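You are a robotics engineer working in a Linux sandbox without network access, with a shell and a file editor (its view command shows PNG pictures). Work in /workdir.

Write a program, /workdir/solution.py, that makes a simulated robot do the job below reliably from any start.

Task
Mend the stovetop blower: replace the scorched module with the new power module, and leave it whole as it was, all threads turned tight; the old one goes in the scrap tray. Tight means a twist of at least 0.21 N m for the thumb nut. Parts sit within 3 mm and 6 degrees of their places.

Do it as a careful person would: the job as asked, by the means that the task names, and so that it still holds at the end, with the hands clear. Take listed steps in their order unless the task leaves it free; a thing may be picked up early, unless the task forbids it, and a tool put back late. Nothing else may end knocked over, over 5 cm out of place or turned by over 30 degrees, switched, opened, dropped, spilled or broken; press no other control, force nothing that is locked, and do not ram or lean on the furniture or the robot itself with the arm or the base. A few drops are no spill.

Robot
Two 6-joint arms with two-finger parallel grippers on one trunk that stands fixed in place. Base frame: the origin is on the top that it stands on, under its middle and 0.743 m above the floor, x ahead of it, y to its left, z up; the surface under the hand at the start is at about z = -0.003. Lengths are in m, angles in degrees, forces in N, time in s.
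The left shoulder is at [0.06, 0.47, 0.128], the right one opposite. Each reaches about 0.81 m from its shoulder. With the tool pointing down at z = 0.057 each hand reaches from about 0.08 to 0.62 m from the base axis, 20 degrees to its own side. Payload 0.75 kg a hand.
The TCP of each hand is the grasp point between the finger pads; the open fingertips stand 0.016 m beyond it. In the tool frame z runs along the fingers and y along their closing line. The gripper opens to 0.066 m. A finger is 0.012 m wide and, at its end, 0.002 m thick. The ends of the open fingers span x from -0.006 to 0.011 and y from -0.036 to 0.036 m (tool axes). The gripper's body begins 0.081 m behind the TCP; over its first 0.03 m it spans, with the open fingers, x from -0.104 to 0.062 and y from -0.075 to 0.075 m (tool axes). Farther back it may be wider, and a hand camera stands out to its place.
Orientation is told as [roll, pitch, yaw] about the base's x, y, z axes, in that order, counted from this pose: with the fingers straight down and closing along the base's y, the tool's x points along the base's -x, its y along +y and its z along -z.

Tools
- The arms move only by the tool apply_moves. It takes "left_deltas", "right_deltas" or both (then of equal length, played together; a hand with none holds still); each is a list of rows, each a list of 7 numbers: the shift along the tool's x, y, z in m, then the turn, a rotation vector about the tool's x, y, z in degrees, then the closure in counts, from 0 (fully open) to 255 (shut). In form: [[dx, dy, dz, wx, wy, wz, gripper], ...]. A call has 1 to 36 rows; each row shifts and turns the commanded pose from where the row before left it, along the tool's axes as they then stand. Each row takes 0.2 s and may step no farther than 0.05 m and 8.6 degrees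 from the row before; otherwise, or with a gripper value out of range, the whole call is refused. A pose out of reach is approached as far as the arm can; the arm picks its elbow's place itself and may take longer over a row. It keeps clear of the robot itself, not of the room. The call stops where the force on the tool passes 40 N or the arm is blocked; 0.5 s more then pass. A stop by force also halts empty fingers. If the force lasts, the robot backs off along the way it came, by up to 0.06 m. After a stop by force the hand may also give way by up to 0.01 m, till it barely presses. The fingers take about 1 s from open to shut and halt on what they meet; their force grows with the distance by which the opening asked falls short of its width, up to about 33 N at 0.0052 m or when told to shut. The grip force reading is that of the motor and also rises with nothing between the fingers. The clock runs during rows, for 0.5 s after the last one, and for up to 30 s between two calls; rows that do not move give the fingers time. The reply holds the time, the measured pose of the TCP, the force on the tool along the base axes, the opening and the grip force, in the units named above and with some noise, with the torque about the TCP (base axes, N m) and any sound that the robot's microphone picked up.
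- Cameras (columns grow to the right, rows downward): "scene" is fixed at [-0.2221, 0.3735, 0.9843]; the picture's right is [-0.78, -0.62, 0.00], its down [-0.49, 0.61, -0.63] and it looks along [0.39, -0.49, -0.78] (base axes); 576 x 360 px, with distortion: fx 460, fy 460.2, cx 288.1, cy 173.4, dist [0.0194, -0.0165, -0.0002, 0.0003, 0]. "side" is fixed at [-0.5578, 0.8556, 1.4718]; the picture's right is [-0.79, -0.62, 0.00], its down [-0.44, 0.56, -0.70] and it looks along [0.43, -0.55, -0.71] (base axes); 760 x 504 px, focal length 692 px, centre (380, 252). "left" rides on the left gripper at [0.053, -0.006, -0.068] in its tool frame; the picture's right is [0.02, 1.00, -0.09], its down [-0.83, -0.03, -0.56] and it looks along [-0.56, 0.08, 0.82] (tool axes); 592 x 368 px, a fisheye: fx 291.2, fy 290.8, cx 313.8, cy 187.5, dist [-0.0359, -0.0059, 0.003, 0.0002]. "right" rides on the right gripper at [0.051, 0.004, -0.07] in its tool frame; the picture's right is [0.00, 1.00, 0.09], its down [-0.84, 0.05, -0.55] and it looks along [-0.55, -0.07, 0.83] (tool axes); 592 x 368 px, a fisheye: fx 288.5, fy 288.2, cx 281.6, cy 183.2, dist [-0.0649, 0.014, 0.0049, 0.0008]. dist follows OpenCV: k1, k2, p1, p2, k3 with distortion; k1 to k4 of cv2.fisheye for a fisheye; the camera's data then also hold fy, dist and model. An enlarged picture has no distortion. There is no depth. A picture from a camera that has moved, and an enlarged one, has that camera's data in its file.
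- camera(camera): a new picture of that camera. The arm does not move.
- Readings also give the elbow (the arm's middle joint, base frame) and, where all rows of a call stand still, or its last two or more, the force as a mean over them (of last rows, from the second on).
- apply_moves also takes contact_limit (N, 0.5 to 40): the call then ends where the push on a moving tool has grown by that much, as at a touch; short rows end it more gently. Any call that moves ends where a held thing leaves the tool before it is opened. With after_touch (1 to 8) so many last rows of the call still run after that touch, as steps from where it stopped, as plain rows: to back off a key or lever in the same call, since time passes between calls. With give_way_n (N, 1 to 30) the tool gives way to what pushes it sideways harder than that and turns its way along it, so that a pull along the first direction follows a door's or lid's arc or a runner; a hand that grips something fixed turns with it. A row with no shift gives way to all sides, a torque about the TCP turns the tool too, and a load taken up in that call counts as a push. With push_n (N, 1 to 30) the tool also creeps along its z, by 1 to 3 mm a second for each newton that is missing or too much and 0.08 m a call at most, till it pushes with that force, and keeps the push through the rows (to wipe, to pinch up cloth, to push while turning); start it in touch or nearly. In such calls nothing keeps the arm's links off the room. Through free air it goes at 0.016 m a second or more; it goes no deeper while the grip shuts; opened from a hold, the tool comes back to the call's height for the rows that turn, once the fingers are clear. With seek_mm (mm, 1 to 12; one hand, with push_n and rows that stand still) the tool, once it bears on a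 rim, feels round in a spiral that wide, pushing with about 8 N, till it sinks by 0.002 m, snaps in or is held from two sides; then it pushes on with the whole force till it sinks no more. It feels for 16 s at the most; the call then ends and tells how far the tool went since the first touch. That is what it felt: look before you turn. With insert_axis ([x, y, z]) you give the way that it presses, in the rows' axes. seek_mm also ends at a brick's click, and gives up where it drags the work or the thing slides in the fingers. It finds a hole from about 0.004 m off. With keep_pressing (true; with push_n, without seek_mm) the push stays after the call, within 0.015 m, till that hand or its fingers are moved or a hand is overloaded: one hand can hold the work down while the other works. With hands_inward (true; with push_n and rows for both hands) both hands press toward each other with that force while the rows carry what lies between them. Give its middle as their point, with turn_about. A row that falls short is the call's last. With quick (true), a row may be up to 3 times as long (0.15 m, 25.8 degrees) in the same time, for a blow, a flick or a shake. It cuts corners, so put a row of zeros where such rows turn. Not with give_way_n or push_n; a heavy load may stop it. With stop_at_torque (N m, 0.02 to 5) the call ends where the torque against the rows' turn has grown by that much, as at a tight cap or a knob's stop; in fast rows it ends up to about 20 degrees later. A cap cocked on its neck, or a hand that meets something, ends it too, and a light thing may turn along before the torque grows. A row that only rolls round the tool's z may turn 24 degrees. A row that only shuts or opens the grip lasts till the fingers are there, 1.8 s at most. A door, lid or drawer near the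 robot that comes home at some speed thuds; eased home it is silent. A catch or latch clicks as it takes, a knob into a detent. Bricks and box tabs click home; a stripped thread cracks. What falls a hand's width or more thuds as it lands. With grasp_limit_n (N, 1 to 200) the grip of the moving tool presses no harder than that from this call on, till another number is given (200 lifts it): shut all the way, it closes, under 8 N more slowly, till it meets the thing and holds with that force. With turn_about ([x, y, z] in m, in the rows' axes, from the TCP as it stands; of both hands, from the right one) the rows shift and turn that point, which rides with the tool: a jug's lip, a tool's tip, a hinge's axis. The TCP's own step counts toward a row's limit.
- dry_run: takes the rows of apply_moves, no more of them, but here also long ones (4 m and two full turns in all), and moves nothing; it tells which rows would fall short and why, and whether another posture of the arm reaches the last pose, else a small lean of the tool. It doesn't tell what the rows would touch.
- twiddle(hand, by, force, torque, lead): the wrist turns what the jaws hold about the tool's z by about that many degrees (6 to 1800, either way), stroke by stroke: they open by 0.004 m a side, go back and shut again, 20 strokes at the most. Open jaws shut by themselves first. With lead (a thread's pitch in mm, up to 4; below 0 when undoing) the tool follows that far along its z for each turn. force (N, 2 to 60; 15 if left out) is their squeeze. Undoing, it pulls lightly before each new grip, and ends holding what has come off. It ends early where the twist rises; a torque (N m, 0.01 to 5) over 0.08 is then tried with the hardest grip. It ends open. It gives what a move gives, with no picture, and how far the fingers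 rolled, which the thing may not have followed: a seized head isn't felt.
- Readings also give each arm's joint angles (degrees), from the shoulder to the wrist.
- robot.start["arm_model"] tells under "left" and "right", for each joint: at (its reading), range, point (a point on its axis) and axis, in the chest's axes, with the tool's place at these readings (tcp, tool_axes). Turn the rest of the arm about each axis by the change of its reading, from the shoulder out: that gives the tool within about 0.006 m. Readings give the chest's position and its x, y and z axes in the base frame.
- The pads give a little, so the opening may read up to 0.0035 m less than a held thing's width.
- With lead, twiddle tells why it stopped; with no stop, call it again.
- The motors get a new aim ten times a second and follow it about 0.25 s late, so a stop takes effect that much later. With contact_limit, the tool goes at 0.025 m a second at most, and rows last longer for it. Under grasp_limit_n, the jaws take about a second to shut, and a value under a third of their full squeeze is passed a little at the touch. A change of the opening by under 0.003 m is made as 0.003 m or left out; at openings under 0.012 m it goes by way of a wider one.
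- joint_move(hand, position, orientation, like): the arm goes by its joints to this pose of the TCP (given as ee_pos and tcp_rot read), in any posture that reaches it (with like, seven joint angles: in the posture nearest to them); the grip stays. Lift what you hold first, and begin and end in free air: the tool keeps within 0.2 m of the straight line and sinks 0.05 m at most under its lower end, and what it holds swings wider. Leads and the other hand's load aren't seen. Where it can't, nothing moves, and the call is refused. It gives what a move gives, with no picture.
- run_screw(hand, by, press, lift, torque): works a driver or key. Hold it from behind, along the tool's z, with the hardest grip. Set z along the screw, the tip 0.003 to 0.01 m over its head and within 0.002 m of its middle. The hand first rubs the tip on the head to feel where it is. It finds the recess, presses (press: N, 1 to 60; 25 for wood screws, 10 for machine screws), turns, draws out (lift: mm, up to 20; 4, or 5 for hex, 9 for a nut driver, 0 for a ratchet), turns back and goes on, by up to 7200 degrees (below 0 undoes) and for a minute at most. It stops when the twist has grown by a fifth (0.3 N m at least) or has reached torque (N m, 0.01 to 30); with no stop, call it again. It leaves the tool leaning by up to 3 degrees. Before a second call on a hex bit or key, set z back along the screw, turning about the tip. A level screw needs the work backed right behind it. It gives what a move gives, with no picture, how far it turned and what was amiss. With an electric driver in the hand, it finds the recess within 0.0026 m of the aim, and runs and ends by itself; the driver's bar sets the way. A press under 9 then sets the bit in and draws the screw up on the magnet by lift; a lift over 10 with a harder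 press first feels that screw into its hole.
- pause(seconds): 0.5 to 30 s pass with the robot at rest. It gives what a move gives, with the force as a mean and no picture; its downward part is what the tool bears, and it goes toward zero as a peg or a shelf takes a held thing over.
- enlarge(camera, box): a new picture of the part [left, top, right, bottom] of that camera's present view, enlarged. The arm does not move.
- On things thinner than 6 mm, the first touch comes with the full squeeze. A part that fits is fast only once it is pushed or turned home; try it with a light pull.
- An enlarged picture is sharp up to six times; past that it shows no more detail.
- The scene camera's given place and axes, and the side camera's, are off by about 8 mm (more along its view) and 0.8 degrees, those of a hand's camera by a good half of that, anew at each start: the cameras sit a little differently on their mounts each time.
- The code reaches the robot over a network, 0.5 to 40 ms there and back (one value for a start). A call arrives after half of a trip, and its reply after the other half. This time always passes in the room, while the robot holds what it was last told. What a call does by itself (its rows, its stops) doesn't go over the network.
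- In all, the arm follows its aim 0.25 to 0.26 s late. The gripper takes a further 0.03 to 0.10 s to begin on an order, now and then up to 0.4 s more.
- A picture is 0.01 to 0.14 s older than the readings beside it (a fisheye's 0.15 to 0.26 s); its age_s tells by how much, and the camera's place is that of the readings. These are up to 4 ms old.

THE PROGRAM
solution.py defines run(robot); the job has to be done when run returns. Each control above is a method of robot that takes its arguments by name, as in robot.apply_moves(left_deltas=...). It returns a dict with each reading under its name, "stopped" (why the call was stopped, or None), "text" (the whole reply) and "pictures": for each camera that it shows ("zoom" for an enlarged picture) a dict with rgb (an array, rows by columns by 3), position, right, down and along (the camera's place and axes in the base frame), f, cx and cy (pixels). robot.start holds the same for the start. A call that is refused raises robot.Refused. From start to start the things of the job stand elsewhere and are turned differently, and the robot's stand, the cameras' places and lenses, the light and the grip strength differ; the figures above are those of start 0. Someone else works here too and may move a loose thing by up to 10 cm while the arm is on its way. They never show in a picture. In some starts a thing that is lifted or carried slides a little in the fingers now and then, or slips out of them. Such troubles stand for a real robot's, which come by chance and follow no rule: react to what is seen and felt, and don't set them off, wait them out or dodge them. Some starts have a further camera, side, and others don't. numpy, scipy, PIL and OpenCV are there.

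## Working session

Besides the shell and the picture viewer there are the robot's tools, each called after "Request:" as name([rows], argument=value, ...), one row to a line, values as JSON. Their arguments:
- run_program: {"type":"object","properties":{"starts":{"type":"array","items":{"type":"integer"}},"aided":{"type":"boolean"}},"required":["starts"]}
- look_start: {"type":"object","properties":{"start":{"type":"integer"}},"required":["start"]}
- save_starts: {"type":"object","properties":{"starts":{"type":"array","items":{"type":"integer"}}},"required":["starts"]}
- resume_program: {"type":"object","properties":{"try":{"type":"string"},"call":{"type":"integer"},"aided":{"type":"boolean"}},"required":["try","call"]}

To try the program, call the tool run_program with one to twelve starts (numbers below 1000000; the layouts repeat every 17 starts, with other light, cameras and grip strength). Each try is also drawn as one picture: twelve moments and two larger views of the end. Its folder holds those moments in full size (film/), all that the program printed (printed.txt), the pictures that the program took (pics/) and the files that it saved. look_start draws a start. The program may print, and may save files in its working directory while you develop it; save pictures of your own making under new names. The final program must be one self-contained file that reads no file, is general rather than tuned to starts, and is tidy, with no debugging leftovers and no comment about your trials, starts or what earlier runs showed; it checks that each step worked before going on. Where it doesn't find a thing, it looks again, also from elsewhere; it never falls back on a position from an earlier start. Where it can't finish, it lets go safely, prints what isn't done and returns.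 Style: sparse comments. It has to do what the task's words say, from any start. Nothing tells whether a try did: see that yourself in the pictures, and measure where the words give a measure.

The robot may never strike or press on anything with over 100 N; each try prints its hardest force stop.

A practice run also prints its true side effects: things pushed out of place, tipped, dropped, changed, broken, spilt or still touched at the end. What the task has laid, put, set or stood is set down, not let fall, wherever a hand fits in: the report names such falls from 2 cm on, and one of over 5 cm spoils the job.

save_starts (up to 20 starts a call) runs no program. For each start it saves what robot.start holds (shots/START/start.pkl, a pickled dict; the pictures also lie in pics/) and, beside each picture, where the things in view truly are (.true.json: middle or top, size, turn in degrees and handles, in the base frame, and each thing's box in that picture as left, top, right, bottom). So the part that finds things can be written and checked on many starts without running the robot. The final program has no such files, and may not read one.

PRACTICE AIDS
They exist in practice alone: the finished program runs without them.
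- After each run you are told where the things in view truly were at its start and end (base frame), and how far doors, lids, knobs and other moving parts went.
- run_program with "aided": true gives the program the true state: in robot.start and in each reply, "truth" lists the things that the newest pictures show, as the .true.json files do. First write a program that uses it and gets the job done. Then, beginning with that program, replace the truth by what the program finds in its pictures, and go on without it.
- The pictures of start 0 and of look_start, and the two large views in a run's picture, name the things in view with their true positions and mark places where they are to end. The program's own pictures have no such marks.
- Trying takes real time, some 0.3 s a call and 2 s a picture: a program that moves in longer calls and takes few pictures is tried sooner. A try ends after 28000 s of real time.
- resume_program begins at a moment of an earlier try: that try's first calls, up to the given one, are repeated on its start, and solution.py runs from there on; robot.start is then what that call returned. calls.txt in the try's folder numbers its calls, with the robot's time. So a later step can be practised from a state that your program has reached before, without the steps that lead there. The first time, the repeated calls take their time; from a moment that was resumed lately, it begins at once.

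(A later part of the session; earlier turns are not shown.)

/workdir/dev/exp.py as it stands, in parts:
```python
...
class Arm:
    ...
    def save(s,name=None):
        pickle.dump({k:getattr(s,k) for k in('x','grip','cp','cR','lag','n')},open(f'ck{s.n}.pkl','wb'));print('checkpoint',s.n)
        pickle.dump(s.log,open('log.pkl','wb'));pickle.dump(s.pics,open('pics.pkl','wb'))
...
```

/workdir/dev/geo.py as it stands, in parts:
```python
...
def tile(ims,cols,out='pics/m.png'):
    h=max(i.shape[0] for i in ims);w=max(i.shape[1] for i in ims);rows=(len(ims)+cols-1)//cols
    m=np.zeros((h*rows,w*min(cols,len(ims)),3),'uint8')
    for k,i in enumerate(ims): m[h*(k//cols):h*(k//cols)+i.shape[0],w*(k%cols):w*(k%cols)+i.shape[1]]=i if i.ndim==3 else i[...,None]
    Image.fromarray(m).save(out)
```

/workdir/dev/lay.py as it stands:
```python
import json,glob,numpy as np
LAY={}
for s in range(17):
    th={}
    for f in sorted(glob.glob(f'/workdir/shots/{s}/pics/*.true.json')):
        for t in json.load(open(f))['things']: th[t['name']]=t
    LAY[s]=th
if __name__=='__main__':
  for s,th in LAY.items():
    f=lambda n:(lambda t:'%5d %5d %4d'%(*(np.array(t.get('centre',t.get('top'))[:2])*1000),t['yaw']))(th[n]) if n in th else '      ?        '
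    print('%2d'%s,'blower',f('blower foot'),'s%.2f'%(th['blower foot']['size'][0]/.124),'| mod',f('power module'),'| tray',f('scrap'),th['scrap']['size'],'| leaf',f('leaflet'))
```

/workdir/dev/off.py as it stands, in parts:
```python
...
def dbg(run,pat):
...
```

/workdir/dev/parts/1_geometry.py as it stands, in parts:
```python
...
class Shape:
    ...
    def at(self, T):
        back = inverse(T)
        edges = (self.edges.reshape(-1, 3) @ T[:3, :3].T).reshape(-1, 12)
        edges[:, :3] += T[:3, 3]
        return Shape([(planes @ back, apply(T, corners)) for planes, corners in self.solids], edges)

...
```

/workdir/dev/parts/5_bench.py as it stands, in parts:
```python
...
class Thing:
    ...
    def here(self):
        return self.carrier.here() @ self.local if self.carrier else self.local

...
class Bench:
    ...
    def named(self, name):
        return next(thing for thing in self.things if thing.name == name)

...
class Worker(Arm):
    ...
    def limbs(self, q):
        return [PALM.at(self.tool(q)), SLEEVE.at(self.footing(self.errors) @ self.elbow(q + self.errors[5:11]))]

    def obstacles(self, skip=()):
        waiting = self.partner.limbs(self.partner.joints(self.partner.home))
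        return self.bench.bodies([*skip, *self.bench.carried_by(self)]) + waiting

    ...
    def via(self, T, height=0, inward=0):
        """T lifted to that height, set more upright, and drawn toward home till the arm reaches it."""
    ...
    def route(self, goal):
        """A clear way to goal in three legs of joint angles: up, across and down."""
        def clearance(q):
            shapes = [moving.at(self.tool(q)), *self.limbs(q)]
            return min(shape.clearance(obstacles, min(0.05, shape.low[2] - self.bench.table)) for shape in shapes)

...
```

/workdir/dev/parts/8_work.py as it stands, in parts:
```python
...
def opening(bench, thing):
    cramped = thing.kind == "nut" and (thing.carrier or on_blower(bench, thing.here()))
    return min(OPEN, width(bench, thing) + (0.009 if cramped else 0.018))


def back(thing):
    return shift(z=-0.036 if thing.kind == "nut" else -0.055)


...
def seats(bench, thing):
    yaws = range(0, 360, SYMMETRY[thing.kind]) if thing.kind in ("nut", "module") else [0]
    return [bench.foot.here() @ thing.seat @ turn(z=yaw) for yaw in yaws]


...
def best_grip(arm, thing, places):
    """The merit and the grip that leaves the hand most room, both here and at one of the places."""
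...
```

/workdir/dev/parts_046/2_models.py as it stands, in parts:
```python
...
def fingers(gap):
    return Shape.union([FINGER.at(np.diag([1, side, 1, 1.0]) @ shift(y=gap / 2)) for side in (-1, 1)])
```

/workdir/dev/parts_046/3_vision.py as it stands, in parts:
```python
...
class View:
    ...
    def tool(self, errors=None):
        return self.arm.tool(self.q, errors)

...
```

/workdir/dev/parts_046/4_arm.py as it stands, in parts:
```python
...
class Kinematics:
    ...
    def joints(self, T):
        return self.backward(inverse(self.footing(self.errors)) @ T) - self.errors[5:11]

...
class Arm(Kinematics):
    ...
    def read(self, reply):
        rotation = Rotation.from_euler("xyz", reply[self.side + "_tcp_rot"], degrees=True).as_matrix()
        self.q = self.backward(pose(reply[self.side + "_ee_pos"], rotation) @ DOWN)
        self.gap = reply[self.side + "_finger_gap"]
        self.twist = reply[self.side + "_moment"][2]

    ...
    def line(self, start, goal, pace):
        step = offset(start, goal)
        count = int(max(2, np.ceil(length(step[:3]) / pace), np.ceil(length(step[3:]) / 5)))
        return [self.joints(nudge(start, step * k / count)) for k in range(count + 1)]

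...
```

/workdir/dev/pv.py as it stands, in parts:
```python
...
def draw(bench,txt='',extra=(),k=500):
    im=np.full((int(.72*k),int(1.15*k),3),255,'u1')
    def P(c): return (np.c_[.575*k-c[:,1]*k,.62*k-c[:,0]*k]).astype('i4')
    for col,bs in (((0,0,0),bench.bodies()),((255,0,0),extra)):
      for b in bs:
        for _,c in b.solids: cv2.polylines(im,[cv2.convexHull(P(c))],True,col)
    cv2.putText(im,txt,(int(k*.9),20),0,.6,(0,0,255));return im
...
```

```bash
cd /workdir; cat dev/parts/5_bench.py; cat dev/pv.py; cat dev/plan5.sh
```

```text
# ---------------------------------------------------------------- the bench and the ways across it

AMPLE, REACH = 0.015, 0.53
JOINT_PACE = np.array([4, 3, 4, 6, 6, 12])
JOINT_LEVER = np.array([0.5, 0.5, 0.45, 0.25, 0.25, 0.12]) * DEG


class Thing:
    """A part, with its pose kept in the frame of the foot or the hand that carries it."""

    def __init__(self, name, kind, scale, colour=None, x=0):
        self.name, self.kind, self.colour = name, kind, colour
        self.shape = model(kind, scale)
        self.seat = seat(kind, scale, x) if kind in SEAT else None
        self.carrier = self.local = self.berth = None
        self.twist, self.lost, self.fallen = 0, False, False

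    def here(self):
        return self.carrier.here() @ self.local if self.carrier else self.local

    def place(self, T, carrier=None):
        self.carrier, self.local = carrier, inverse(carrier.here()) @ T if carrier else T

    def refind(self, T):
        """A part that looks the same from both ends is taken to have turned the shorter way."""
        if self.kind in ("copper", "sink") and T[:3, 0] @ self.here()[:3, 0] < 0:
            self.seat = self.seat @ turn(z=180)
        self.place(T)

    def body(self):
        return self.shape.at(self.here())


class Bench:
    """All that is known of the work place."""

    def __init__(self, robot):
        self.arms = [Worker(robot, side, self) for side in ("left", "right")]
        self.arms[0].partner, self.arms[1].partner = self.arms[::-1]
        self.things, self.fixtures = [], []
        self.main = self.foot = self.tray = None
        self.table, self.scale, self.outlook = -0.005, 1.0, 0

    def arm_for(self, T):
        """The main arm if T is within its reach, else the nearer one."""
        return min(self.arms, key=lambda arm: 0 if arm is self.main and arm.span(T) < REACH else arm.span(T))

    def lookout(self, T):
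        arm = self.arm_for(T)
        return arm.partner if arm.blinkered() else arm

    def add(self, *details, carrier=None, **more):
        thing = Thing(*details, self.scale, **more)
        if carrier:
            thing.carrier, thing.local = carrier, thing.seat
        self.things.append(thing)
        return thing

    def named(self, name):
        return next(thing for thing in self.things if thing.name == name)

    def carried_by(self, carrier):
        return [thing for thing in self.things if thing.carrier is carrier]

    def bodies(self, skip=()):
        return self.fixtures + [thing.body() for thing in self.things if thing not in skip and thing.local is not None]


class Worker(Arm):
    """An arm that keeps clear of what stands on the bench."""

    def __init__(self, robot, side, bench):
        super().__init__(robot, side)
        self.bench, self.partner, self.away = bench, None, False
        self.home = shift(0.25, 0.4 * self.sign, 0.36) @ DOWN

    def blinkered(self):
        """Whether a big part in the hand takes up much of the camera's view."""
        return any(thing.shape.radius > 0.04 for thing in self.bench.carried_by(self))

    def limbs(self, q):
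        return [PALM.at(self.tool(q)), SLEEVE.at(self.footing(self.errors) @ self.elbow(q + self.errors[5:11]))]

    def obstacles(self, skip=()):
        waiting = self.partner.limbs(self.partner.joints(self.partner.home))
        return self.bench.bodies([*skip, *self.bench.carried_by(self)]) + waiting

    def room(self, T, gap, obstacles, limit=AMPLE, slack=0):
        """The hand's clearance at a working pose and above it; the fingers may come closer than the rest."""
        if not within_limits([self.joints(T)], slack):
            return -1
        limit = fingers(gap).at(raised(T, 4 * MM)).clearance(obstacles, limit - 4 * MM) + 4 * MM
        for limb in self.limbs(self.joints(T)):
            limit = limb.clearance(obstacles, min(limit, limb.low[2] - self.bench.table))
        hand = Shape.union([fingers(gap), PALM])
        for height in np.arange(0.03, 0.2, 0.03) if T[2, 3] < 0.06 else ():
            limit = hand.at(raised(T, height)).clearance(obstacles, limit) if limit > 0 else limit
        return limit

    def via(self, T, height=0, inward=0):
        """T lifted to that height, set more upright, and drawn toward home till the arm reaches it."""
        def drawn(step):
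            return nudge(T, np.r_[step, 0, 0, heading(radial + step) - heading(radial)])

        rise, radial = max(0, height - T[2, 3]), T[:3, 3] - self.shoulder
        T = nudge(T, np.r_[0, 0, rise, np.cross(T[:3, 2], [0, 0, -1]) / DEG * min(1, rise / 0.25)])
        home = unit((self.home[:3, 3] - T[:3, 3]) * [1, 1, 0])
        return next(filter(self.reaches, (drawn(home * (inward + 0.01 * k)) for k in range(20))), T)

    def route(self, goal):
        """A clear way to goal in three legs of joint angles: up, across and down."""
        def clearance(q):
            shapes = [moving.at(self.tool(q)), *self.limbs(q)]
            return min(shape.clearance(obstacles, min(0.05, shape.low[2] - self.bench.table)) for shape in shapes)

        def clear(a, b, margin):
            span, gone = length((b - a) * JOINT_LEVER), 0
            while gone < span:
                q = a + (b - a) * gone / span
                free = clearance(q)
                if free < min(margin, *(np.minimum(slack, 0.6 * slack) + 0.08 * length((q - ends) * JOINT_LEVER))):
                    return False
                gone += max(0.7 * free, 0.006)
            return True

        moving = Shape.union([fingers(self.gap)] + [thing.shape.at(thing.local) for thing in self.bench.carried_by(self)])
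        obstacles = self.obstacles()
        choices = np.array([(12, 12, 12), (2, 12, 2), (2, 2, 2), (-3, 12, -3), (-3, 2, -3)]) * MM + 2 * self.doubt
        start, ends = self.tool(self.q.clip(JOINT_LOW - 1, JOINT_HIGH + 1)), np.array([self.q, self.joints(goal)])
        slack = np.array([clearance(q) - MM for q in ends])
        if not self.reaches(goal) or slack[1] < 0:
            raise NoWay("the hand doesn't fit where it has to go")
        for margins, inward, height in itertools.product(choices, (0, 0.06, 0.15), (0, 0.14, 0.2, 0.25, 0.3, 0.34, 0.39)):
            up, over = self.via(start, height, inward), self.via(goal, height, inward)
            legs = [self.line(start, up, 0.06), [self.joints(up), self.joints(over)], self.line(over, goal, 0.06)]
            smooth = all(abs(np.diff(legs[k], axis=0)).max() < 40 and within_limits(legs[k], 3.8) for k in (0, 2))
            if smooth and all(clear(a, b, margins[k]) for k in (1, 0, 2) for a, b in zip(legs[k], legs[k][1:])):
                return legs
        raise NoWay("there is no clear way for the arm")

    def spread(self, gap):
        """Sets the jaws, after rising clear if there is no room for that."""
        if gap > self.gap + 2 * MM and fingers(gap).at(self.here()).clearance(self.obstacles(), AMPLE) < 8 * MM:
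            self.travel(self.via(self.tool(self.q.clip(JOINT_LOW + 2, JOINT_HIGH - 2)), 0.3))
        self.jaws(gap)

    def go_home(self):
        if self.away:
            self.travel(self.home)
            self.away = False

    def travel(self, goal):
        self.partner.go_home()
        self.away, path = True, [self.q]
        for leg in self.route(goal):
            rows = (abs(np.diff(leg, axis=0)) / JOINT_PACE).max() * (len(leg) - 1)
            if rows > 0.03:
                shares = (1 - np.cos(np.linspace(0, np.pi, int(rows) + 4)[1:])) / 2
                path += list(np.transpose([np.interp(shares, np.linspace(0, 1, len(leg)), j) for j in np.transpose(leg)]))
        self.follow(path)

    def overlook(self, target, height, spin=0, outward=0, sideways=0):
        """Takes the camera to where it sees target; tells whether there is such a place."""
        obstacles, margin = self.obstacles(), 0.015 + 3 * self.doubt
        for higher in (0, 0.03, 0.06, 0.1, 0.15, 0.2):
            T = self.viewpoint(target, height + higher, spin, outward, sideways)
            if T is not None and self.room(T, OPEN, obstacles, 2 * margin) > margin:
                with contextlib.suppress(NoWay):
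                    self.travel(T)
                    if self.gap < OPEN / 2 and not self.bench.carried_by(self):
                        self.jaws(OPEN)
                    return True
        return False
exec(open('off.py').read())
from lay import LAY
def draw(bench,txt='',extra=(),k=500):
    im=np.full((int(.72*k),int(1.15*k),3),255,'u1')
    def P(c): return (np.c_[.575*k-c[:,1]*k,.62*k-c[:,0]*k]).astype('i4')
    for col,bs in (((0,0,0),bench.bodies()),((255,0,0),extra)):
      for b in bs:
        for _,c in b.solids: cv2.polylines(im,[cv2.convexHull(P(c))],True,col)
    cv2.putText(im,txt,(int(k*.9),20),0,.6,(0,0,255));return im
def true_leaf(k):
    t=LAY[k%17]['leaflet'];w,d,h=[1e3*v for v in t['size'][:3]] if len(t['size'])>2 else [1e3*t['size'][0],1e3*t['size'][1],280]
    return Shape.build([block((-w/2,w/2),(-d/2,d/2),(0,5))]).at(tpose(t))
export OMP_NUM_THREADS=1 OPENBLAS_NUM_THREADS=1; cd /workdir/dev; python3 plan5.py 0 1 2 3 4 5 6 7 > /tmp/a.txt 2>&1 & python3 plan5.py 8 9 10 11 12 13 14 15 16 >/tmp/b.txt 2>&1; wait; cat /tmp/a.txt /tmp/b.txt > /tmp/c.txt
python3 -c "
from off import *
tile([cv2.imread(f)[...,::-1] for f in sorted(glob.glob('/tmp/lay*.png'))],5)
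import re
for l in open('/tmp/c.txt'):
    m=[int(x) for x in re.findall(r':(-?\d+)',l)];print(*l.split()[:2],'n',len(m),'low',[x for x in re.findall(r'\S+:[-0-6](?!\d)\S*',l)],l.split('|')[-1].strip(),re.findall('FAIL.{40}',l) or '')
"
```

```bash
cd /workdir/dev; cat > t20.py <<'E'
exec(open('pv.py').read())
for n,J,x in dbg('048_start527','0801_step'):
    b=J.bench;th=b.named('second nut')
    print(th.here()[:3,3],b.main.side,[ (a.side,a.away,a.here()[:3,3].round(3),a.doubt) for a in b.arms])
    for a in b.arms:
        m,g=best_grip(a,th,seats(b,th));print(a.side,m)
        if g is None: continue
        T=th.here()@g@back(th);print(a.joints(T).round(),a.q.round(),T.round(2))
        a.gap=opening(b,th)
        try: a.route(T);print('ok')
        except Trouble as e: print(e)
        for h in (0, 0.14, 0.2, 0.25, 0.3, 0.34, 0.39):
            o=a.via(T,h);L=a.line(o,T,.06)
            print(h,o[:3,3].round(3),a.joints(o).round(),[round(1e3*min(s.clearance(a.obstacles(),.05) for s in [fingers(a.gap).at(a.tool(q)),*a.limbs(q)])) for q in L])
        ex=[fingers(a.gap).at(T),*a.limbs(a.joints(T))]
    tile([draw(b,extra=ex,k=900)],1)
E
python3 t20.py
```

```text
[ 0.23784498 -0.01885231 -0.00560204] left [('left', True, array([0.122, 0.059, 0.218]), 0.002), ('right', False, array([ 0.251, -0.4  ,  0.359]), 0.002)]
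left 0.010222927633182513
[-71.  38.  67.   4.  74. -72.] [-82.  10.  79.   3.  88.  17.] [[-1.    0.01 -0.    0.24]
 [ 0.01  1.    0.01 -0.02]
 [ 0.    0.01 -1.    0.05]
 [ 0.    0.    0.    1.  ]]
there is no clear way for the arm
0 [ 0.24  -0.019  0.05 ] [-71.  38.  67.   4.  74. -72.] [11, 11, 11]
0.14 [ 0.24  -0.019  0.14 ] [-71.  35.  55.   4.  89. -72.] [27, 11, 11]
0.2 [ 0.24  -0.019  0.2  ] [-71.  37.  40.   4. 102. -72.] [47, 30, 11, 11]
0.25 [0.241 0.001 0.25 ] [-70.  36.  32.   4. 111. -72.] [50, 42, 28, 7, 11]
0.3 [0.242 0.041 0.3  ] [-68.  29.  33.   4. 116. -72.] [50, 50, 39, 28, 1, 11]
0.34 [0.243 0.081 0.34 ] [-65.  24.  33.   4. 121. -72.] [50, 50, 50, 46, 31, -3, 11]
0.39 [ 0.24  -0.019  0.39 ] [-70.  37.  11.   4. 130. -72.] [50, 50, 50, 50, 35, 10, 11]
right 0.005113045844406024
[65. 38. 67.  6. 81. 35.] [ 21. -22.  86.   1. 116.  21.] [[-0.86 -0.49 -0.12  0.25]
 [-0.49  0.87 -0.06 -0.01]
 [ 0.14  0.01 -0.99  0.05]
 [ 0.    0.    0.    1.  ]]
ok
0 [ 0.247 -0.014  0.05 ] [65. 38. 67.  6. 81. 35.] [15, 15, 15]
0.14 [ 0.247 -0.014  0.14 ] [66. 33. 58.  4. 92. 37.] [20, 15, 15]
0.2 [ 0.247 -0.014  0.2  ] [ 66.  33.  46.   3. 103.  38.] [37, 24, 15, 15]
0.25 [ 0.247 -0.014  0.25 ] [ 67.  38.  28.   2. 115.  38.] [50, 37, 23, 15, 15]
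0.3 [ 0.247 -0.054  0.3  ] [ 65.  30.  32.   1. 118.  38.] [50, 50, 50, 26, 13, 15]
0.34 [ 0.247 -0.104  0.34 ] [ 62.  21.  38.   1. 121.  38.] [50, 50, 50, 50, 32, 15, 15]
0.39 [ 0.247 -0.014  0.39 ] [ 67.  36.  11.   1. 132.  38.] [50, 50, 50, 43, 28, 15, 15]
```

View /workdir/pics/m.png

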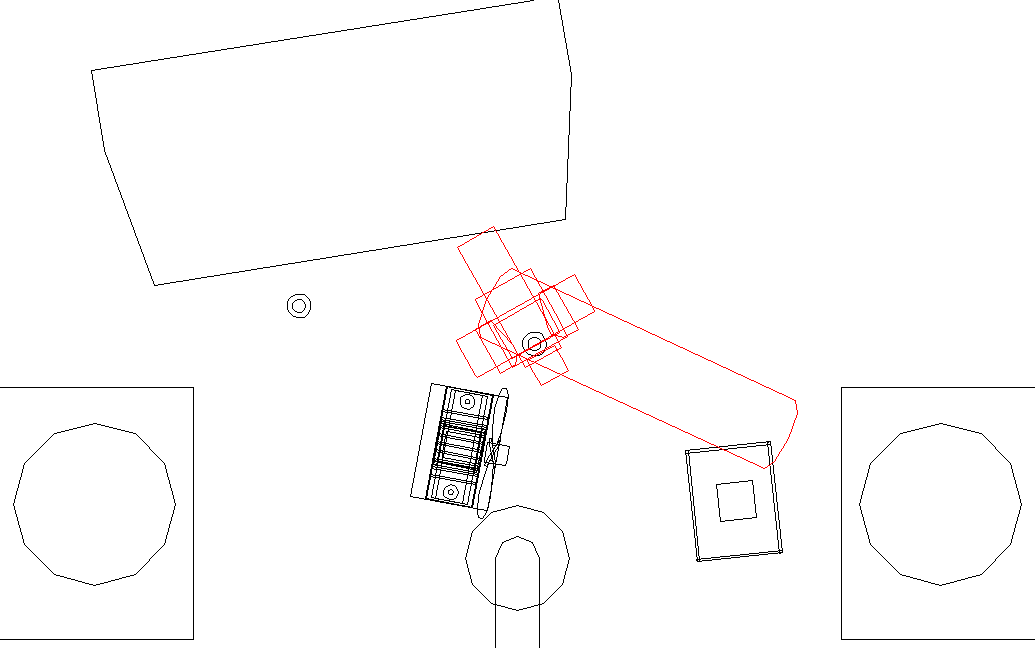

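```bash
cd /workdir; for s in 531 525 529 526; do echo "== $s"; cat runs/048_start$s/printed.txt | cut -c1-170; done; cat ag; ./tw '048_start525' | cut -c1-400
```

```text
== 531
inject 220 motor bracket [ 372. -206.  215.]
Mishap: injected
inject 361 copper plate [310. -41. 184.]
Mishap: injected
inject 514 motor bracket [ 339. -176.  223.]
Mishap: injected
Mishap: the motor bracket has shifted in the fingers
The blower is mended, and the scorched module is in the scrap tray.
1008 calls 1986 s
== 525
inject 725 second nut [ 371. -288.   43.]
Mishap: injected
inject 870 first nut [135.  31. 152.]
Mishap: injected
The blower is mended, and the scorched module is in the scrap tray.
2098 calls 3583 s
== 529
inject 502 motor bracket [ 296. -159.  269.]
Mishap: injected
Mishap: the motor bracket can't be found
Mishap: the hand can't get at the motor bracket
Mishap: the motor bracket can't be found
Mishap: the motor bracket can't be found
Mishap: the motor bracket can't be found
Mishap: the motor bracket can't be found
Not done: put the motor bracket on; put the second nut on; put the first nut on; tighten the nuts; clear the left hand; clear the right hand.
976 calls 2775 s
== 526
inject 267 heat sink [210.  -1. 166.]
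Mishap: injected
Mishap: there is no clear way for the arm
Mishap: the heat sink can't be found
inject 739 motor bracket [ 243. -141.  125.]
Mishap: injected
The blower is mended, and the scorched module is in the scrap tray.
1365 calls 2683 s
#!/usr/bin/env python3
# ag RUNGLOB [before] [after] : context of mishaps
import sys,glob,re
B,A=(int(x) for x in (sys.argv[2:]+['2','0'][len(sys.argv)-2:])[:2])
for d in sorted(glob.glob('/workdir/runs/'+sys.argv[1])):
    L=[l.rstrip() for l in open(d+'/log.txt') if '  moved' not in l];I=sorted({j for i,l in enumerate(L) if 'AGAIN' in l for j in range(max(0,i-B),min(len(L),i+A+1))})
    if I: print('##',d.split('/')[-1])
    for j in I: print(re.sub(r'\b0\.','.',re.sub(r'-?\b0\.0\b','0',L[j]))[:150])
## 525
1128 tighten 2395: <2.3> 9 9 9 10 <1.3> 8 8 9 6 <1.6> 9 5 9 10 <1.1> 9 8 4 8 <1.3> =f0
   <2.6> 3 5 3 4 5 5 <1.5> 2 3 6 5 6 2 <1.4> 5 4 2 5 8 4 <1.5> =s0
   <1.4> 10 9 9 11 <1.2> 6 9 6 8 <1.0> 7 5 8 6 <0.8> 5 9 7 9 <0.9> =f0
   <2.1> 4 5 6 3 6 4 <1.6> 1 7 3 4 6 8 <1.1> 8 9 6 8 6 3 <0.8> =s0
   <1.4> 10 5 9 7 <0.5> 6 10 8 10 <0.9> 6 8 11 9 <0.4> 6 9 9 12 <0.4> =f0
   <1.4> -2 6 5 8 5 7 <0.4> 0 4 8 5 4 7 <0.9> 3 2 9 6 5 3 <0.3> =s0
   <0.6> 9 6 9 9 <-0.2> 9 9 7 8 <0.1> 9 10 12 11 <-0.3> 9 10 8 10 <-0.1> =f0
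   <0.8> 8 5 4 7 8 1 <0.0> 9 10 7 11 3 6 <0.4> 7 10 7 6 5 8 <-0.3> =s0
   <0.3> 6 5 13 7 <-0.3> 7 12 7 9 <-0.5> 9 7 8 9 <-0.9> 8 10 10 7 <-0.6> =f0
   <0.1> 9 6 12 8 9 7 <-0.8> 3 2 7 4 6 4 <-0.8> 9 10 7 6 6 7 <-1.0> =s0
   <-0.1> 6 9 9 9 <-1.0> 13 7 8 10 <-0.9> 6 7 14 10 <-1.3> 8 9 5 8 <-1.3> =f0
   <-0.6> 5 5 6 2 7 3 <-1.2> 6 9 4 5 3 1 <-1.4> 3 6 6 4 6 7 <-1.7> =s0
   <-0.7> 7 5 10 7 <-1.1> 9 8 10 10 <-1.2> 8 8 8 9 <-1.2> 9 6 8 8 <-1.1> =f0
   <-1.0> 5 5 2 2 5 5 <-1.4> 4 5 7 2 3 4 <-1.9> 2 1 9 5 3 6 <-2.5> =s0
   <-1.2> 7 10 9 11 <-1.9> 9 9 5 8 <-1.3> 8 11 10 11 <-1.9> 11 10 7 10 <-2.1> =f0
   <-2.0> 7 6 6 6 6 10 <-2.5> 13 13 23 22 8 9 8 <-2.5> 38 42 36 <-2.1> =s1
   <-1.5> 16 20 18 24 <-2.1> 21 29 26 28 28 26 29 (-6,5,-6°) <-2.5> 29 29 35 32 38 (-3,2,-3°) <-2.1> =f1
   <-2.0> 10 0 24 48 (1,0,-2°) <-2.2> =s2
   <-1.6> 15 6 -1 30 35 36 38 (-3,3,-4°) <-2.4> =f2
   
```

```bash
cd /workdir; cat dev/parts/9_nuts.py; cat dev/inject.py
```

```text
# ---------------------------------------------------------------- the thumb nuts

# the mean twist (N m) over so many steps that counts as tight; about 0.08 of it is the wrist's own friction
TIGHT = {1: 0.42, 3: 0.36, 5: 0.32}
WRIST_STIFFNESS, ROLL_LIMIT, BATCH = 0.225, 173, 450


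class Spanner:
    """Open fingers astride a nut, which turn it in strokes that stay clear of the motor and the blades."""

    def __init__(self, bench, nut):
        self.arm, self.nut, self.bench = bench.arm_for(nut.here()), nut, bench
        self.wide = opening(bench, nut)
        nut.local = raised(nut.seat, nut.local[2, 3] - nut.seat[2, 3])
        grip, view = approach(self.arm, nut, self.choose)
        self.pad = nut.local @ grip @ PAD
        self.rise = self.measure(view)
        self.arm.move(bench.foot.here() @ self.pad @ inverse(PAD) @ shift(z=-0.025))
        self.centre()

    def choose(self):
        """The grip in the middle of the longest free stroke."""
        arm, obstacles = self.arm, self.arm.obstacles([self.nut])
        tips = raised(self.bench.foot.here() @ self.nut.seat, 5.3 * MM) @ DOWN
        tools = [tips @ turn(z=roll - self.roll(tips)) @ inverse(PAD) for roll in np.arange(2.5, 360, 5)]
        room = np.array([arm.room(T, self.wide, obstacles, slack=4) for T in tools])
        for self.half, least in ((40, 7.5), (35, 7.5), (30, 7.5), (25, 7), (20, 4.5)):
            swept = np.array([np.roll(room, k) for k in range(-self.half // 5, self.half // 5 + 1)]).T
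            merit, T = best_of([(rooms.min() + 0.02 * rooms.mean(), T) for rooms, T in zip(swept, tools)
                                if arm.reaches(T @ back(self.nut))])
            if merit > least * MM:
                note("stroke room", self.half * 2, merit * 1e3, heading((inverse(self.bench.foot.here()) @ T)[:2, 0]), arm.joints(T))
                return inverse(self.nut.here()) @ T
        return None

    def roll(self, tips):
        return self.arm.joints(tips @ inverse(PAD))[5]

    def centre(self, height=0):
        roll = self.roll(self.bench.foot.here() @ self.pad)
        excess = max(0, abs(roll) + self.half - ROLL_LIMIT) / 2
        self.pad, self.half = self.pad @ turn(z=-np.sign(roll) * excess), self.half - excess
        if self.half < 17.5:
            raise Trouble("the blower has turned")
        self.axis, self.angle = raised(self.bench.foot.here() @ self.pad, height), 0
        self.arm.align(PAD, self.axis, 0, 0.7 * MM, 0.004)
        self.arm.relax()

    def measure(self, view=None):
        """How far the nut stands above its seat."""
        view = view or look(self.arm, self.nut)
        if not view:
            raise Trouble("the blower has moved")
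        self.rise = misfit(self.bench, view, self.nut)[2]
        self.nut.local = raised(self.nut.seat, self.rise)
        return self.rise

    def astray(self):
        """How far the blower has turned since the hand was centred."""
        return abs(offset(self.axis, self.bench.foot.here() @ self.pad)[5])

    def keep_centred(self):
        miss = offset(self.bench.foot.here() @ self.pad, self.arm.here() @ PAD)
        note("off centre", miss[:3] * 1e3, self.arm.gap * 1e3)
        if length(miss[:2]) > 2 * MM or abs(miss[2]) > 1.8 * MM or self.astray() > 4:
            self.centre()

    def station(self, angle):
        q = self.arm.dipped(PAD, self.axis @ turn(z=angle))
        return np.r_[self.arm.q[:3], q[3:]]

    def swing(self, angle, step=20):
        """Rows that turn the hand about the nut, clockwise from above, to this angle."""
        angles = np.linspace(self.angle, angle, int(np.ceil(abs(angle - self.angle) / step)) + 1)
        stations, self.angle = [self.station(a) for a in angles], angle
        return self.arm.rows(stations[1:], stations[0]) + self.arm.rest(1)

    def spin(self, angle):
        """Turns a free-running nut by about that angle with a light grip; gives how far it rose."""
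        arm, before = self.arm, self.rise
        for left in range(max(1, int(abs(angle) / 2 / self.half)), 0, -5):
            self.keep_centred()
            rows, end = [], np.sign(angle) * self.half
            for _ in range(min(left, 5)):
                rows += self.swing(-end) + arm.jaw_rows(0) + self.swing(end) + arm.jaw_rows(self.wide)
            arm.squeeze = GRIP["nut"].squeeze
            arm.play(rows)
            self.measure()
            if self.astray() > 6:
                break
        return self.rise - before

    def clamp(self, sense):
        """Takes the full grip for a stroke, and bears down so that the blower stays put."""
        self.keep_centred()
        self.arm.squeeze = 200
        self.arm.play(self.swing(-sense * self.half) + self.arm.jaw_rows(0, 3))
        self.arm.dip(self.arm.give(PRESS), free=False)

    def release(self):
        self.arm.relax()
        self.arm.jaws(self.wide)
        self.measure()

    def loosen(self):
        self.clamp(-1)
        self.arm.play(self.swing(-self.half, 6))
        self.release()

    def wring(self):
        """One firm stroke in steps that shorten as the twist grows; tells whether the nut is tight."""
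        def tight():
            fingers_rolled = max(twists) > max(TIGHT[5], twists[-1] + 0.13)
            return fingers_rolled or any(sum(twists[-steps:]) >= steps * twist for steps, twist in TIGHT.items())

        arm, nut, twists = self.arm, self.nut, [0]
        self.clamp(1)
        while self.angle < self.half and not tight():
            arm.play(self.swing(min(self.half, self.angle + np.interp(nut.twist, (0.15, 0.3), (15, 5))), 6))
            twists.append((WRIST_STIFFNESS * (arm.aim - arm.q)[5] + arm.twist) / 2)
            nut.twist = max(twists[-1], 0.9 * nut.twist)
            note("step", self.angle, (arm.aim - arm.q)[5], arm.twist * 10, arm.gap * 1e3, (arm.here() @ PAD - self.axis)[:3, 3] * 1e3)
        self.release()
        return tight()

    def comes_off(self):
        """Tries the nut with a light pull, and keeps hold of it if it rises while the blower stays."""
        arm, nut, foot = self.arm, self.nut, self.bench.foot
        self.centre(self.rise - 2.5 * MM)
        arm.jaws(0, GRIP["nut"].squeeze)
        nut.place(nut.here(), arm)
        seen = look(arm, foot) and look(arm, nut, 0.008)
        start, stud, hand = nut.here(), foot.here() @ nut.seat, arm.here()
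        for _ in range(3):
            if (nut.here() - start)[2, 3] < 3.5 * MM:
                arm.dip(-5 * MM, free=False)
        seen = seen and look(arm, foot) and look(arm, nut, 0.008)
        pulled, dragged = (nut.here() - start)[2, 3], length((foot.here() @ nut.seat - stud)[:3, 3])
        note("pull", bool(seen), pulled * 1e3, dragged * 1e3)
        if seen and pulled > max(2 * dragged, 2 * MM):
            return True
        nut.carrier, nut.local = foot, raised(nut.seat, self.rise)
        arm.dip((arm.here() - hand)[2, 3], free=False)
        arm.jaws(self.wide)
        self.measure()
        return False


def undo(bench, nut):
    """Unscrews a nut till it rises no more, and lifts it off."""
    spanner, rising = Spanner(bench, nut), False
    for _ in range(40):
        if rising:
            rising = spanner.spin(-BATCH) > 0.4 * PITCH
        elif spanner.rise > 3.5 * MM and spanner.comes_off():
            return take_up(spanner.arm, nut)
        else:
            spanner.loosen()
            rising = spanner.astray() < 10
    raise Trouble(f"the {nut.name} doesn't come loose")


def run_down(bench, nut):
    """Spins a nut down to nearly two turns above its seat; tells whether it got there."""
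    spanner, stalls, angle = Spanner(bench, nut), 0, BATCH
    for _ in range(30):
        if spanner.rise < 2.1 * MM or spanner.rise < 2.8 * MM and angle < BATCH:
            break
        if spanner.rise < 3.2 * MM and (stalls > 1 or spanner.astray() > 6) or stalls > 5:
            break
        angle = min(BATCH, (spanner.rise - 1.6 * MM) / PITCH * 360)
        stalls = stalls + 1 if spanner.spin(angle) > -0.15 * MM else 0
        if stalls > 1 and spanner.rise > 3.2 * MM and spanner.wring():
            break
    let_go(spanner.arm, nut)
    return spanner.rise < 3.2 * MM


def snug(bench, nut):
    """Gives a nut half a turn at most; 2 if it was tight at once, 1 if it came tight, else 0."""
    spanner, verdict = Spanner(bench, nut), 0
    for stroke in range(round(105 / spanner.half)):
        if spanner.wring():
            verdict = 1 + (stroke == 0 and spanner.half + spanner.angle < 60)
            break
    let_go(spanner.arm, nut)
    note("snug", nut.name, verdict)
    return verdict


def tighten(bench, nuts):
    """Tightens the nuts by turns, so that the stack stays level, till each is found tight again on a fresh try."""
    verdicts = [0, 0]
    for nut in nuts * 14:
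        verdicts.append(snug(bench, nut))
        if all(verdicts[-4:]) and verdicts[-2:] == [2, 2]:
            return
    raise Trouble("the nuts don't come tight")


# ---- practice only: opens the jaws during some carries, to test the recovery
RNG=np.random.default_rng(int(os.getcwd().split('start')[-1])*7+int(os.getcwd().split('/')[-1][:3]));FUSE=[None];DROPS=[0];P_DROP=0.22;MAX_DROPS=3
_take=take_up
def take_up(arm,thing):
    FUSE[0]=None
    if int(os.getcwd().split("start")[-1])>=500 and RNG.random()<P_DROP and DROPS[0]<MAX_DROPS and arm.bench.outlook==0: FUSE[0]=int(RNG.integers(8,48))
    _take(arm,thing)
_play=Arm.play
def play(s,rows,**k):
    held=s.bench.carried_by(s)
    if FUSE[0] is None or not held or s.closure!=255: return _play(s,rows,**k)
    if len(rows)<FUSE[0]:
        FUSE[0]-=len(rows);return _play(s,rows,**k)
    n=FUSE[0];FUSE[0]=None;DROPS[0]+=1
    _play(s,rows[:n]);_play(s,s.jaw_rows(min(OPEN,s.gap+.012),4));_play(s,s.jaw_rows(0,3));s.jump(s.q)
    note('INJECT',held[0].name,held[0].here()[:3,3]*1e3,s.gap*1e3);print('inject',REC.n,held[0].name,(held[0].here()[:3,3]*1e3).round())
    raise Trouble('injected')
Arm.play=play
_confirm=confirm
def confirm(bench,thing,T):
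    r=_confirm(bench,thing,T)
    if thing.lost:
        tr=[t for t in REC.last.get('truth') or [] if 'centre' in t]
        if tr:
            c=thing.body().centre;t=min(tr,key=lambda t:length(np.array(t['centre'])-c));note('truth',r,t['name'],np.array(t['centre'])*1e3,np.array(t['size'])*1e3,'mine',c*1e3,thing.here()[2,:3]*10)
    return r
```

```bash
cd /workdir; ls runs/048_start525 | head -20; grep -E "tuned|felt|misfit (power|copper|heat|motor)|mounted" runs/048_start525/log.txt | cut -c1-150; echo; ./ag '048_start531' 14 14 | tail -50; echo; ./ag '048_start526' 6 6 | head -60
```

```text
calls.txt
dbg
film
film.png
log.txt
pics
printed.txt
solution.py
48 tuned [156.0 -3.3 -4.4] -64.99 91.56
333 felt copper plate 1.86 -1.36
419 mounted power module [0.0 0.4 -0.1 0.2 -0.2 -0.1]
422 misfit power module 0.88 [-0.1 0.0 0.5 0.1 -0.8 -0.2]
549 mounted copper plate [0.6 -0.1 -3.3 -0.6 -0.1 -0.1]
552 misfit copper plate 0.80 [-0.1 -0.1 0.4 0.2 -1.0 0.1]
662 mounted heat sink [1.7 -0.7 -3.0 -0.5 -0.1 0.2]
665 misfit heat sink 0.74 [-0.0 -0.0 -0.1 -0.1 0.1 -0.0]
706 mounted motor bracket [-0.5 -0.1 -1.9 -0.4 0.3 -0.0]
709 misfit motor bracket 0.66 [-0.1 -0.1 -0.2 -0.4 -0.3 -0.1]
831 mounted second nut [0.2 -1.6 5.7 -0.6 0.3 -0.1]
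1084 mounted first nut [-0.7 0.3 6.0 -0.5 0.8 -2.4]

380 look copper plate .72 [.2 .2 .5 0 .1 -.1]
387 look copper plate .74 [0 -.1 0 -.7 .4 .1]
387 entry 0 0 [6.9 4.6] [-.2 0 63.7 -1.2 .4 .2]
389 look copper plate .71 [.1 .8 0 0 -.2 .3]
389 entry 0 0 [13.9 10.0] [-.1 .8 57.5 -2.1 .6 .4]
488 closed motor bracket -7.85 [-1.5 -.3 -.2 -.3 0 0]
490 look motor bracket .46 [-.3 -.5 0 .5 -.2 -.1]
492 look motor bracket .48 [0 -.3 -.4 -.3 .1 .1]
494 touch 2.15 .66
495 touch .09 .57
499 look motor bracket .47 [.6 -.7 -.6 -.2 -.9 -.6]
501 confirm motor bracket .51 [358.6 -199.3 7.3]
501 grip motor bracket 12.78
502 grip motor bracket 12.78
504 look motor bracket .59 [-.3 1.3 -.9 -.3 -.3 -.3]
508 closed motor bracket -1.65 [.2 -.7 .7 .1 -.1 .1]
510 look motor bracket .60 [.1 -.6 .1 -.2 -.3 .2]
512 !! None ['heard: thud']
514 INJECT motor bracket [339.4 -176.4 222.8] .00
514 AGAIN injected
524 confirm motor bracket .29 [266.5 -46.7 -3.3]
524 truth False thumb nut [411.0 -80.0 -1.0] [27.0 27.0 16.0] mine [342.8 -180.4 50.8] [0 -6.8 7.3]
526 confirm motor bracket .28 [265.5 -47.8 -1.7]
526 truth False thumb nut [411.0 -80.0 -1.0] [27.0 27.0 16.0] mine [342.8 -180.4 50.8] [0 -6.8 7.3]
528 confirm motor bracket .24 [255.6 -44.9 7.6]
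528 truth False thumb nut [411.0 -80.0 -1.0] [27.0 27.0 16.0] mine [342.8 -180.4 50.8] [0 -6.8 7.3]
530 confirm motor bracket .51 [282.3 -70.9 12.4]
530 truth True motor bracket [260.0 -58.0 22.0] [125.0 41.0 60.0] mine [265.7 -56.4 32.3] [0 -10.0 .2]
530 grip motor bracket 13.12
530 grip motor bracket 13.12
531 grip motor bracket 13.12
533 look motor bracket .48 [1.0 -.5 -.3 -1.0 -.8 .2]
537 closed motor bracket -7.45 [-1.4 .7 -1.0 .1 .2 0]
539 look motor bracket .23 [.8 -1.2 .4 -7.2 -9.5 .4]
540 look motor bracket .23 [.5 -.3 -.3 -6.5 -9.5 -.2]
540 AGAIN the motor bracket has shifted in the fingers
542 look motor bracket .21 [-.3 -.9 -.6 -4.1 -8.4 -3.0]
544 !! stopped in row 15 (right hand): the force on the tool changed by as much as was asked; the commanded pose now lies on the row's line, as far al
555 confirm motor bracket .27 [376.5 -225.2 -3.8]
555 truth False propeller [363.0 -223.0 53.0] [146.0 146.0 26.0] mine [352.2 -195.3 50.8] [0 -6.8 7.3]
557 confirm motor bracket .25 [377.0 -225.9 -2.2]
557 truth False propeller [363.0 -223.0 53.0] [146.0 146.0 26.0] mine [352.2 -195.3 50.8] [0 -6.8 7.3]
559 confirm motor bracket .26 [380.3 -218.0 6.9]
559 truth False propeller [363.0 -223.0 53.0] [146.0 146.0 26.0] mine [352.2 -195.3 50.8] [0 -6.8 7.3]
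561 confirm motor bracket .50 [357.4 -201.0 13.4]
561 truth True motor bracket [360.0 -218.0 22.0] [125.0 41.0 60.0] mine [369.5 -223.3 33.2] [-.1 -10.0 .1]
561 grip motor bracket 15.00
561 grip motor bracket 15.00
562 grip motor bracket 15.00
564 look motor bracket .44 [.2 .1 -.5 -.5 .3 -.2]

## 048_start526
254 ===== take_off heat sink 674 687
255 grip heat sink 15.00
257 look blower .65 [.4 .2 -.3 -.1 -.2 .1]
261 closed heat sink -.36 [-.8 -1.1 -2.0 -.1 .1 .2]
263 look heat sink .74 [-.4 .1 .3 .1 -.3 0]
267 INJECT heat sink [210.4 -1.1 166.2] .00
267 AGAIN injected
272 confirm heat sink .34 [153.1 14.2 88.1]
272 truth False copper plate [158.0 15.0 87.0] [113.0 38.0 8.0] mine [158.9 16.2 105.7] [0 0 10.0]
281 confirm heat sink .79 [287.4 59.2 25.0]
281 truth True heat sink [287.0 58.0 17.0] [116.0 47.0 36.0] mine [287.7 59.1 7.6] [.2 1.3 -9.9]
281 ===== take_off copper plate 739 732
281 grip copper plate -1000.00
416 grip heat sink 8.75
416 grip heat sink 8.75
417 grip heat sink 8.75
420 look heat sink .67 [-1.7 .1 5.3 0 0 -.5]
426 closed heat sink .54 [.4 1.9 1.2 0 .3 0]
428 look heat sink .73 [.7 -.3 1.3 .7 7.5 .1]
428 AGAIN there is no clear way for the arm
430 look heat sink .72 [.2 .2 -.2 0 .2 0]
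433 look heat sink .79 [.1 0 -.2 .1 -.1 0]
435 touch 1.16 -.60
448 confirm heat sink .00 [430.7 185.9 -4.2]
448 truth False heat sink [302.0 1.0 22.0] [116.0 47.0 36.0] mine [300.1 -13.8 24.5] [0 8.1 -5.8]
450 confirm heat sink .38 [420.8 160.1 19.4]
524 confirm heat sink .37 [50.8 -207.2 33.3]
524 truth False heat sink [302.0 1.0 22.0] [116.0 47.0 36.0] mine [300.1 -13.8 24.5] [0 8.1 -5.8]
527 confirm heat sink .08 [35.9 70.9 31.6]
527 truth False heat sink [302.0 1.0 22.0] [116.0 47.0 36.0] mine [300.1 -13.8 24.5] [0 8.1 -5.8]
529 confirm heat sink .12 [389.3 29.2 23.5]
529 truth False heat sink [302.0 1.0 22.0] [116.0 47.0 36.0] mine [300.1 -13.8 24.5] [0 8.1 -5.8]
529 AGAIN the heat sink can't be found
540 confirm heat sink .30 [415.4 121.1 26.2]
540 truth False heat sink [302.0 1.0 22.0] [116.0 47.0 36.0] mine [300.1 .7 13.6] [0 0 10.0]
543 confirm heat sink .52 [284.1 18.0 20.1]
543 truth False heat sink [302.0 1.0 22.0] [116.0 47.0 36.0] mine [300.1 .7 13.6] [0 0 10.0]
545 confirm heat sink .62 [281.9 -4.9 33.3]
545 truth True heat sink [302.0 1.0 22.0] [116.0 47.0 36.0] mine [281.9 -4.2 15.8] [-.2 -.8 -10.0]
727 grip motor bracket 15.00
729 look motor bracket .53 [0 0 -.4 0 0 -.2]
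733 closed motor bracket -1.90 [-.6 0 -.9 .1 .2 .1]
735 look motor bracket .54 [.2 .2 .6 .6 -1.2 .1]
737 !! None ['heard: thud']
739 INJECT motor bracket [243.4 -141.4 125.4] .00
739 AGAIN injected
750 confirm motor bracket .19 [293.7 -78.6 -9.2]
750 truth False propeller [270.0 -70.0 54.0] [131.0 131.0 23.0] mine [239.0 -145.4 46.4] [0 -6.8 7.3]
752 confirm motor bracket .28 [273.2 -62.3 -1.1]
752 truth False propeller [270.0 -70.0 54.0] [131.0 131.0 23.0] mine [239.0 -145.4 46.4] [0 -6.8 7.3]
754 confirm motor bracket .20 [252.6 -59.1 -.2]
754 truth False propeller [270.0 -70.0 54.0] [131.0 131.0 23.0] mine [239.0 -145.4 46.4] [0 -6.8 7.3]
```

```bash
cd /workdir; ls runs/048_start525/film; grep -E "misfit (first|second)" runs/048_start525/log.txt | head -3; grep -E "misfit second" runs/048_start525/log.txt | head -2;  grep -E "misfit (first|second)" runs/048_start525/log.txt | tail -3; python3 -c "
from PIL import Image
im=Image.open('runs/048_start525/film.png');print(im.size);w,h=im.size;im.crop((0,int(h*.55),w,h)).save('pics/m.png')"; for d in runs/048_*; do echo $d $(grep -E "misfit first" $d/log.txt | head -1 | awk '{print $8}') $(grep -E "misfit second" $d/log.txt | head -1 | awk '{print $8}') / $(grep -E "misfit first" $d/log.txt | tail -1 | awk '{print $8}') $(grep -E "misfit second" $d/log.txt | tail -1 | awk '{print $8}') $(grep -c "snug" $d/log.txt) $(grep tuned $d/log.txt | awk '{print $NF}') $(tail -1 $d/printed.txt); done
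```

```text
00_0s.png
01_64s.png
02_174s.png
03_301s.png
04_615s.png
05_948s.png
06_1301s.png
07_1604s.png
08_2196s.png
09_2705s.png
10_3500s.png
11_3842s.png
77 misfit first nut 0.76 [0.0 0.0 -1.8 -0.1 -0.0 -0.0]
90 misfit first nut 0.65 [-0.1 0.1 -2.1 -0.1 -0.2 0.0]
100 misfit first nut 0.68 [-0.2 0.0 -2.1 -0.1 -0.0 -0.0]
217 misfit second nut 0.70 [-0.4 -0.1 0.3 0.0 -0.0 0.0]
231 misfit second nut 0.63 [-0.2 -0.6 0.0 0.1 0.0 0.0]
2070 misfit second nut 0.65 [-0.3 -0.0 -2.2 0.1 -0.0 0.0]
2075 misfit first nut 0.77 [-0.1 -0.1 -1.6 0.0 0.0 0.0]
2095 misfit first nut 0.69 [-0.0 -0.0 -2.4 0.1 0.0 -0.0]
(1280, 1000)
runs/048_start524 0.7 2.0 / 0.9 0.7 9 94.01 1129 calls 2295 s
runs/048_start525 -1.8 0.3 / -2.4 -2.2 19 91.56 2098 calls 3583 s
runs/048_start526 0.9 0.3 / 0.2 0.4 9 93.93 1365 calls 2683 s
runs/048_start527 -1.1 0.6 / 5.1 4.6 0 102.32 809 calls 1438 s
runs/048_start528 0.7 -0.2 / -0.1 -0.0 9 106.69 1066 calls 2144 s
runs/048_start529 -0.3 2.2 / 6.7 7.2 0 107.84 976 calls 2775 s
runs/048_start530 -0.5 -0.6 / -0.4 -0.7 12 107.31 1276 calls 2369 s
runs/048_start531 1.7 1.9 / 0.4 0.5 7 104.47 1008 calls 1986 s
runs/048_start532 2.4 2.0 / 0.4 0.5 9 103.66 1058 calls 1978 s
runs/048_start533 0.5 1.7 / -0.2 -0.2 8 97.73 1148 calls 2198 s
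runs/048_start535 -0.0 1.2 / -0.9 -0.7 10 99.27 1311 calls 2374 s
runs/048_start536 1.6 0.1 / -0.4 0.5 9 104.19 1021 calls 2049 s
```

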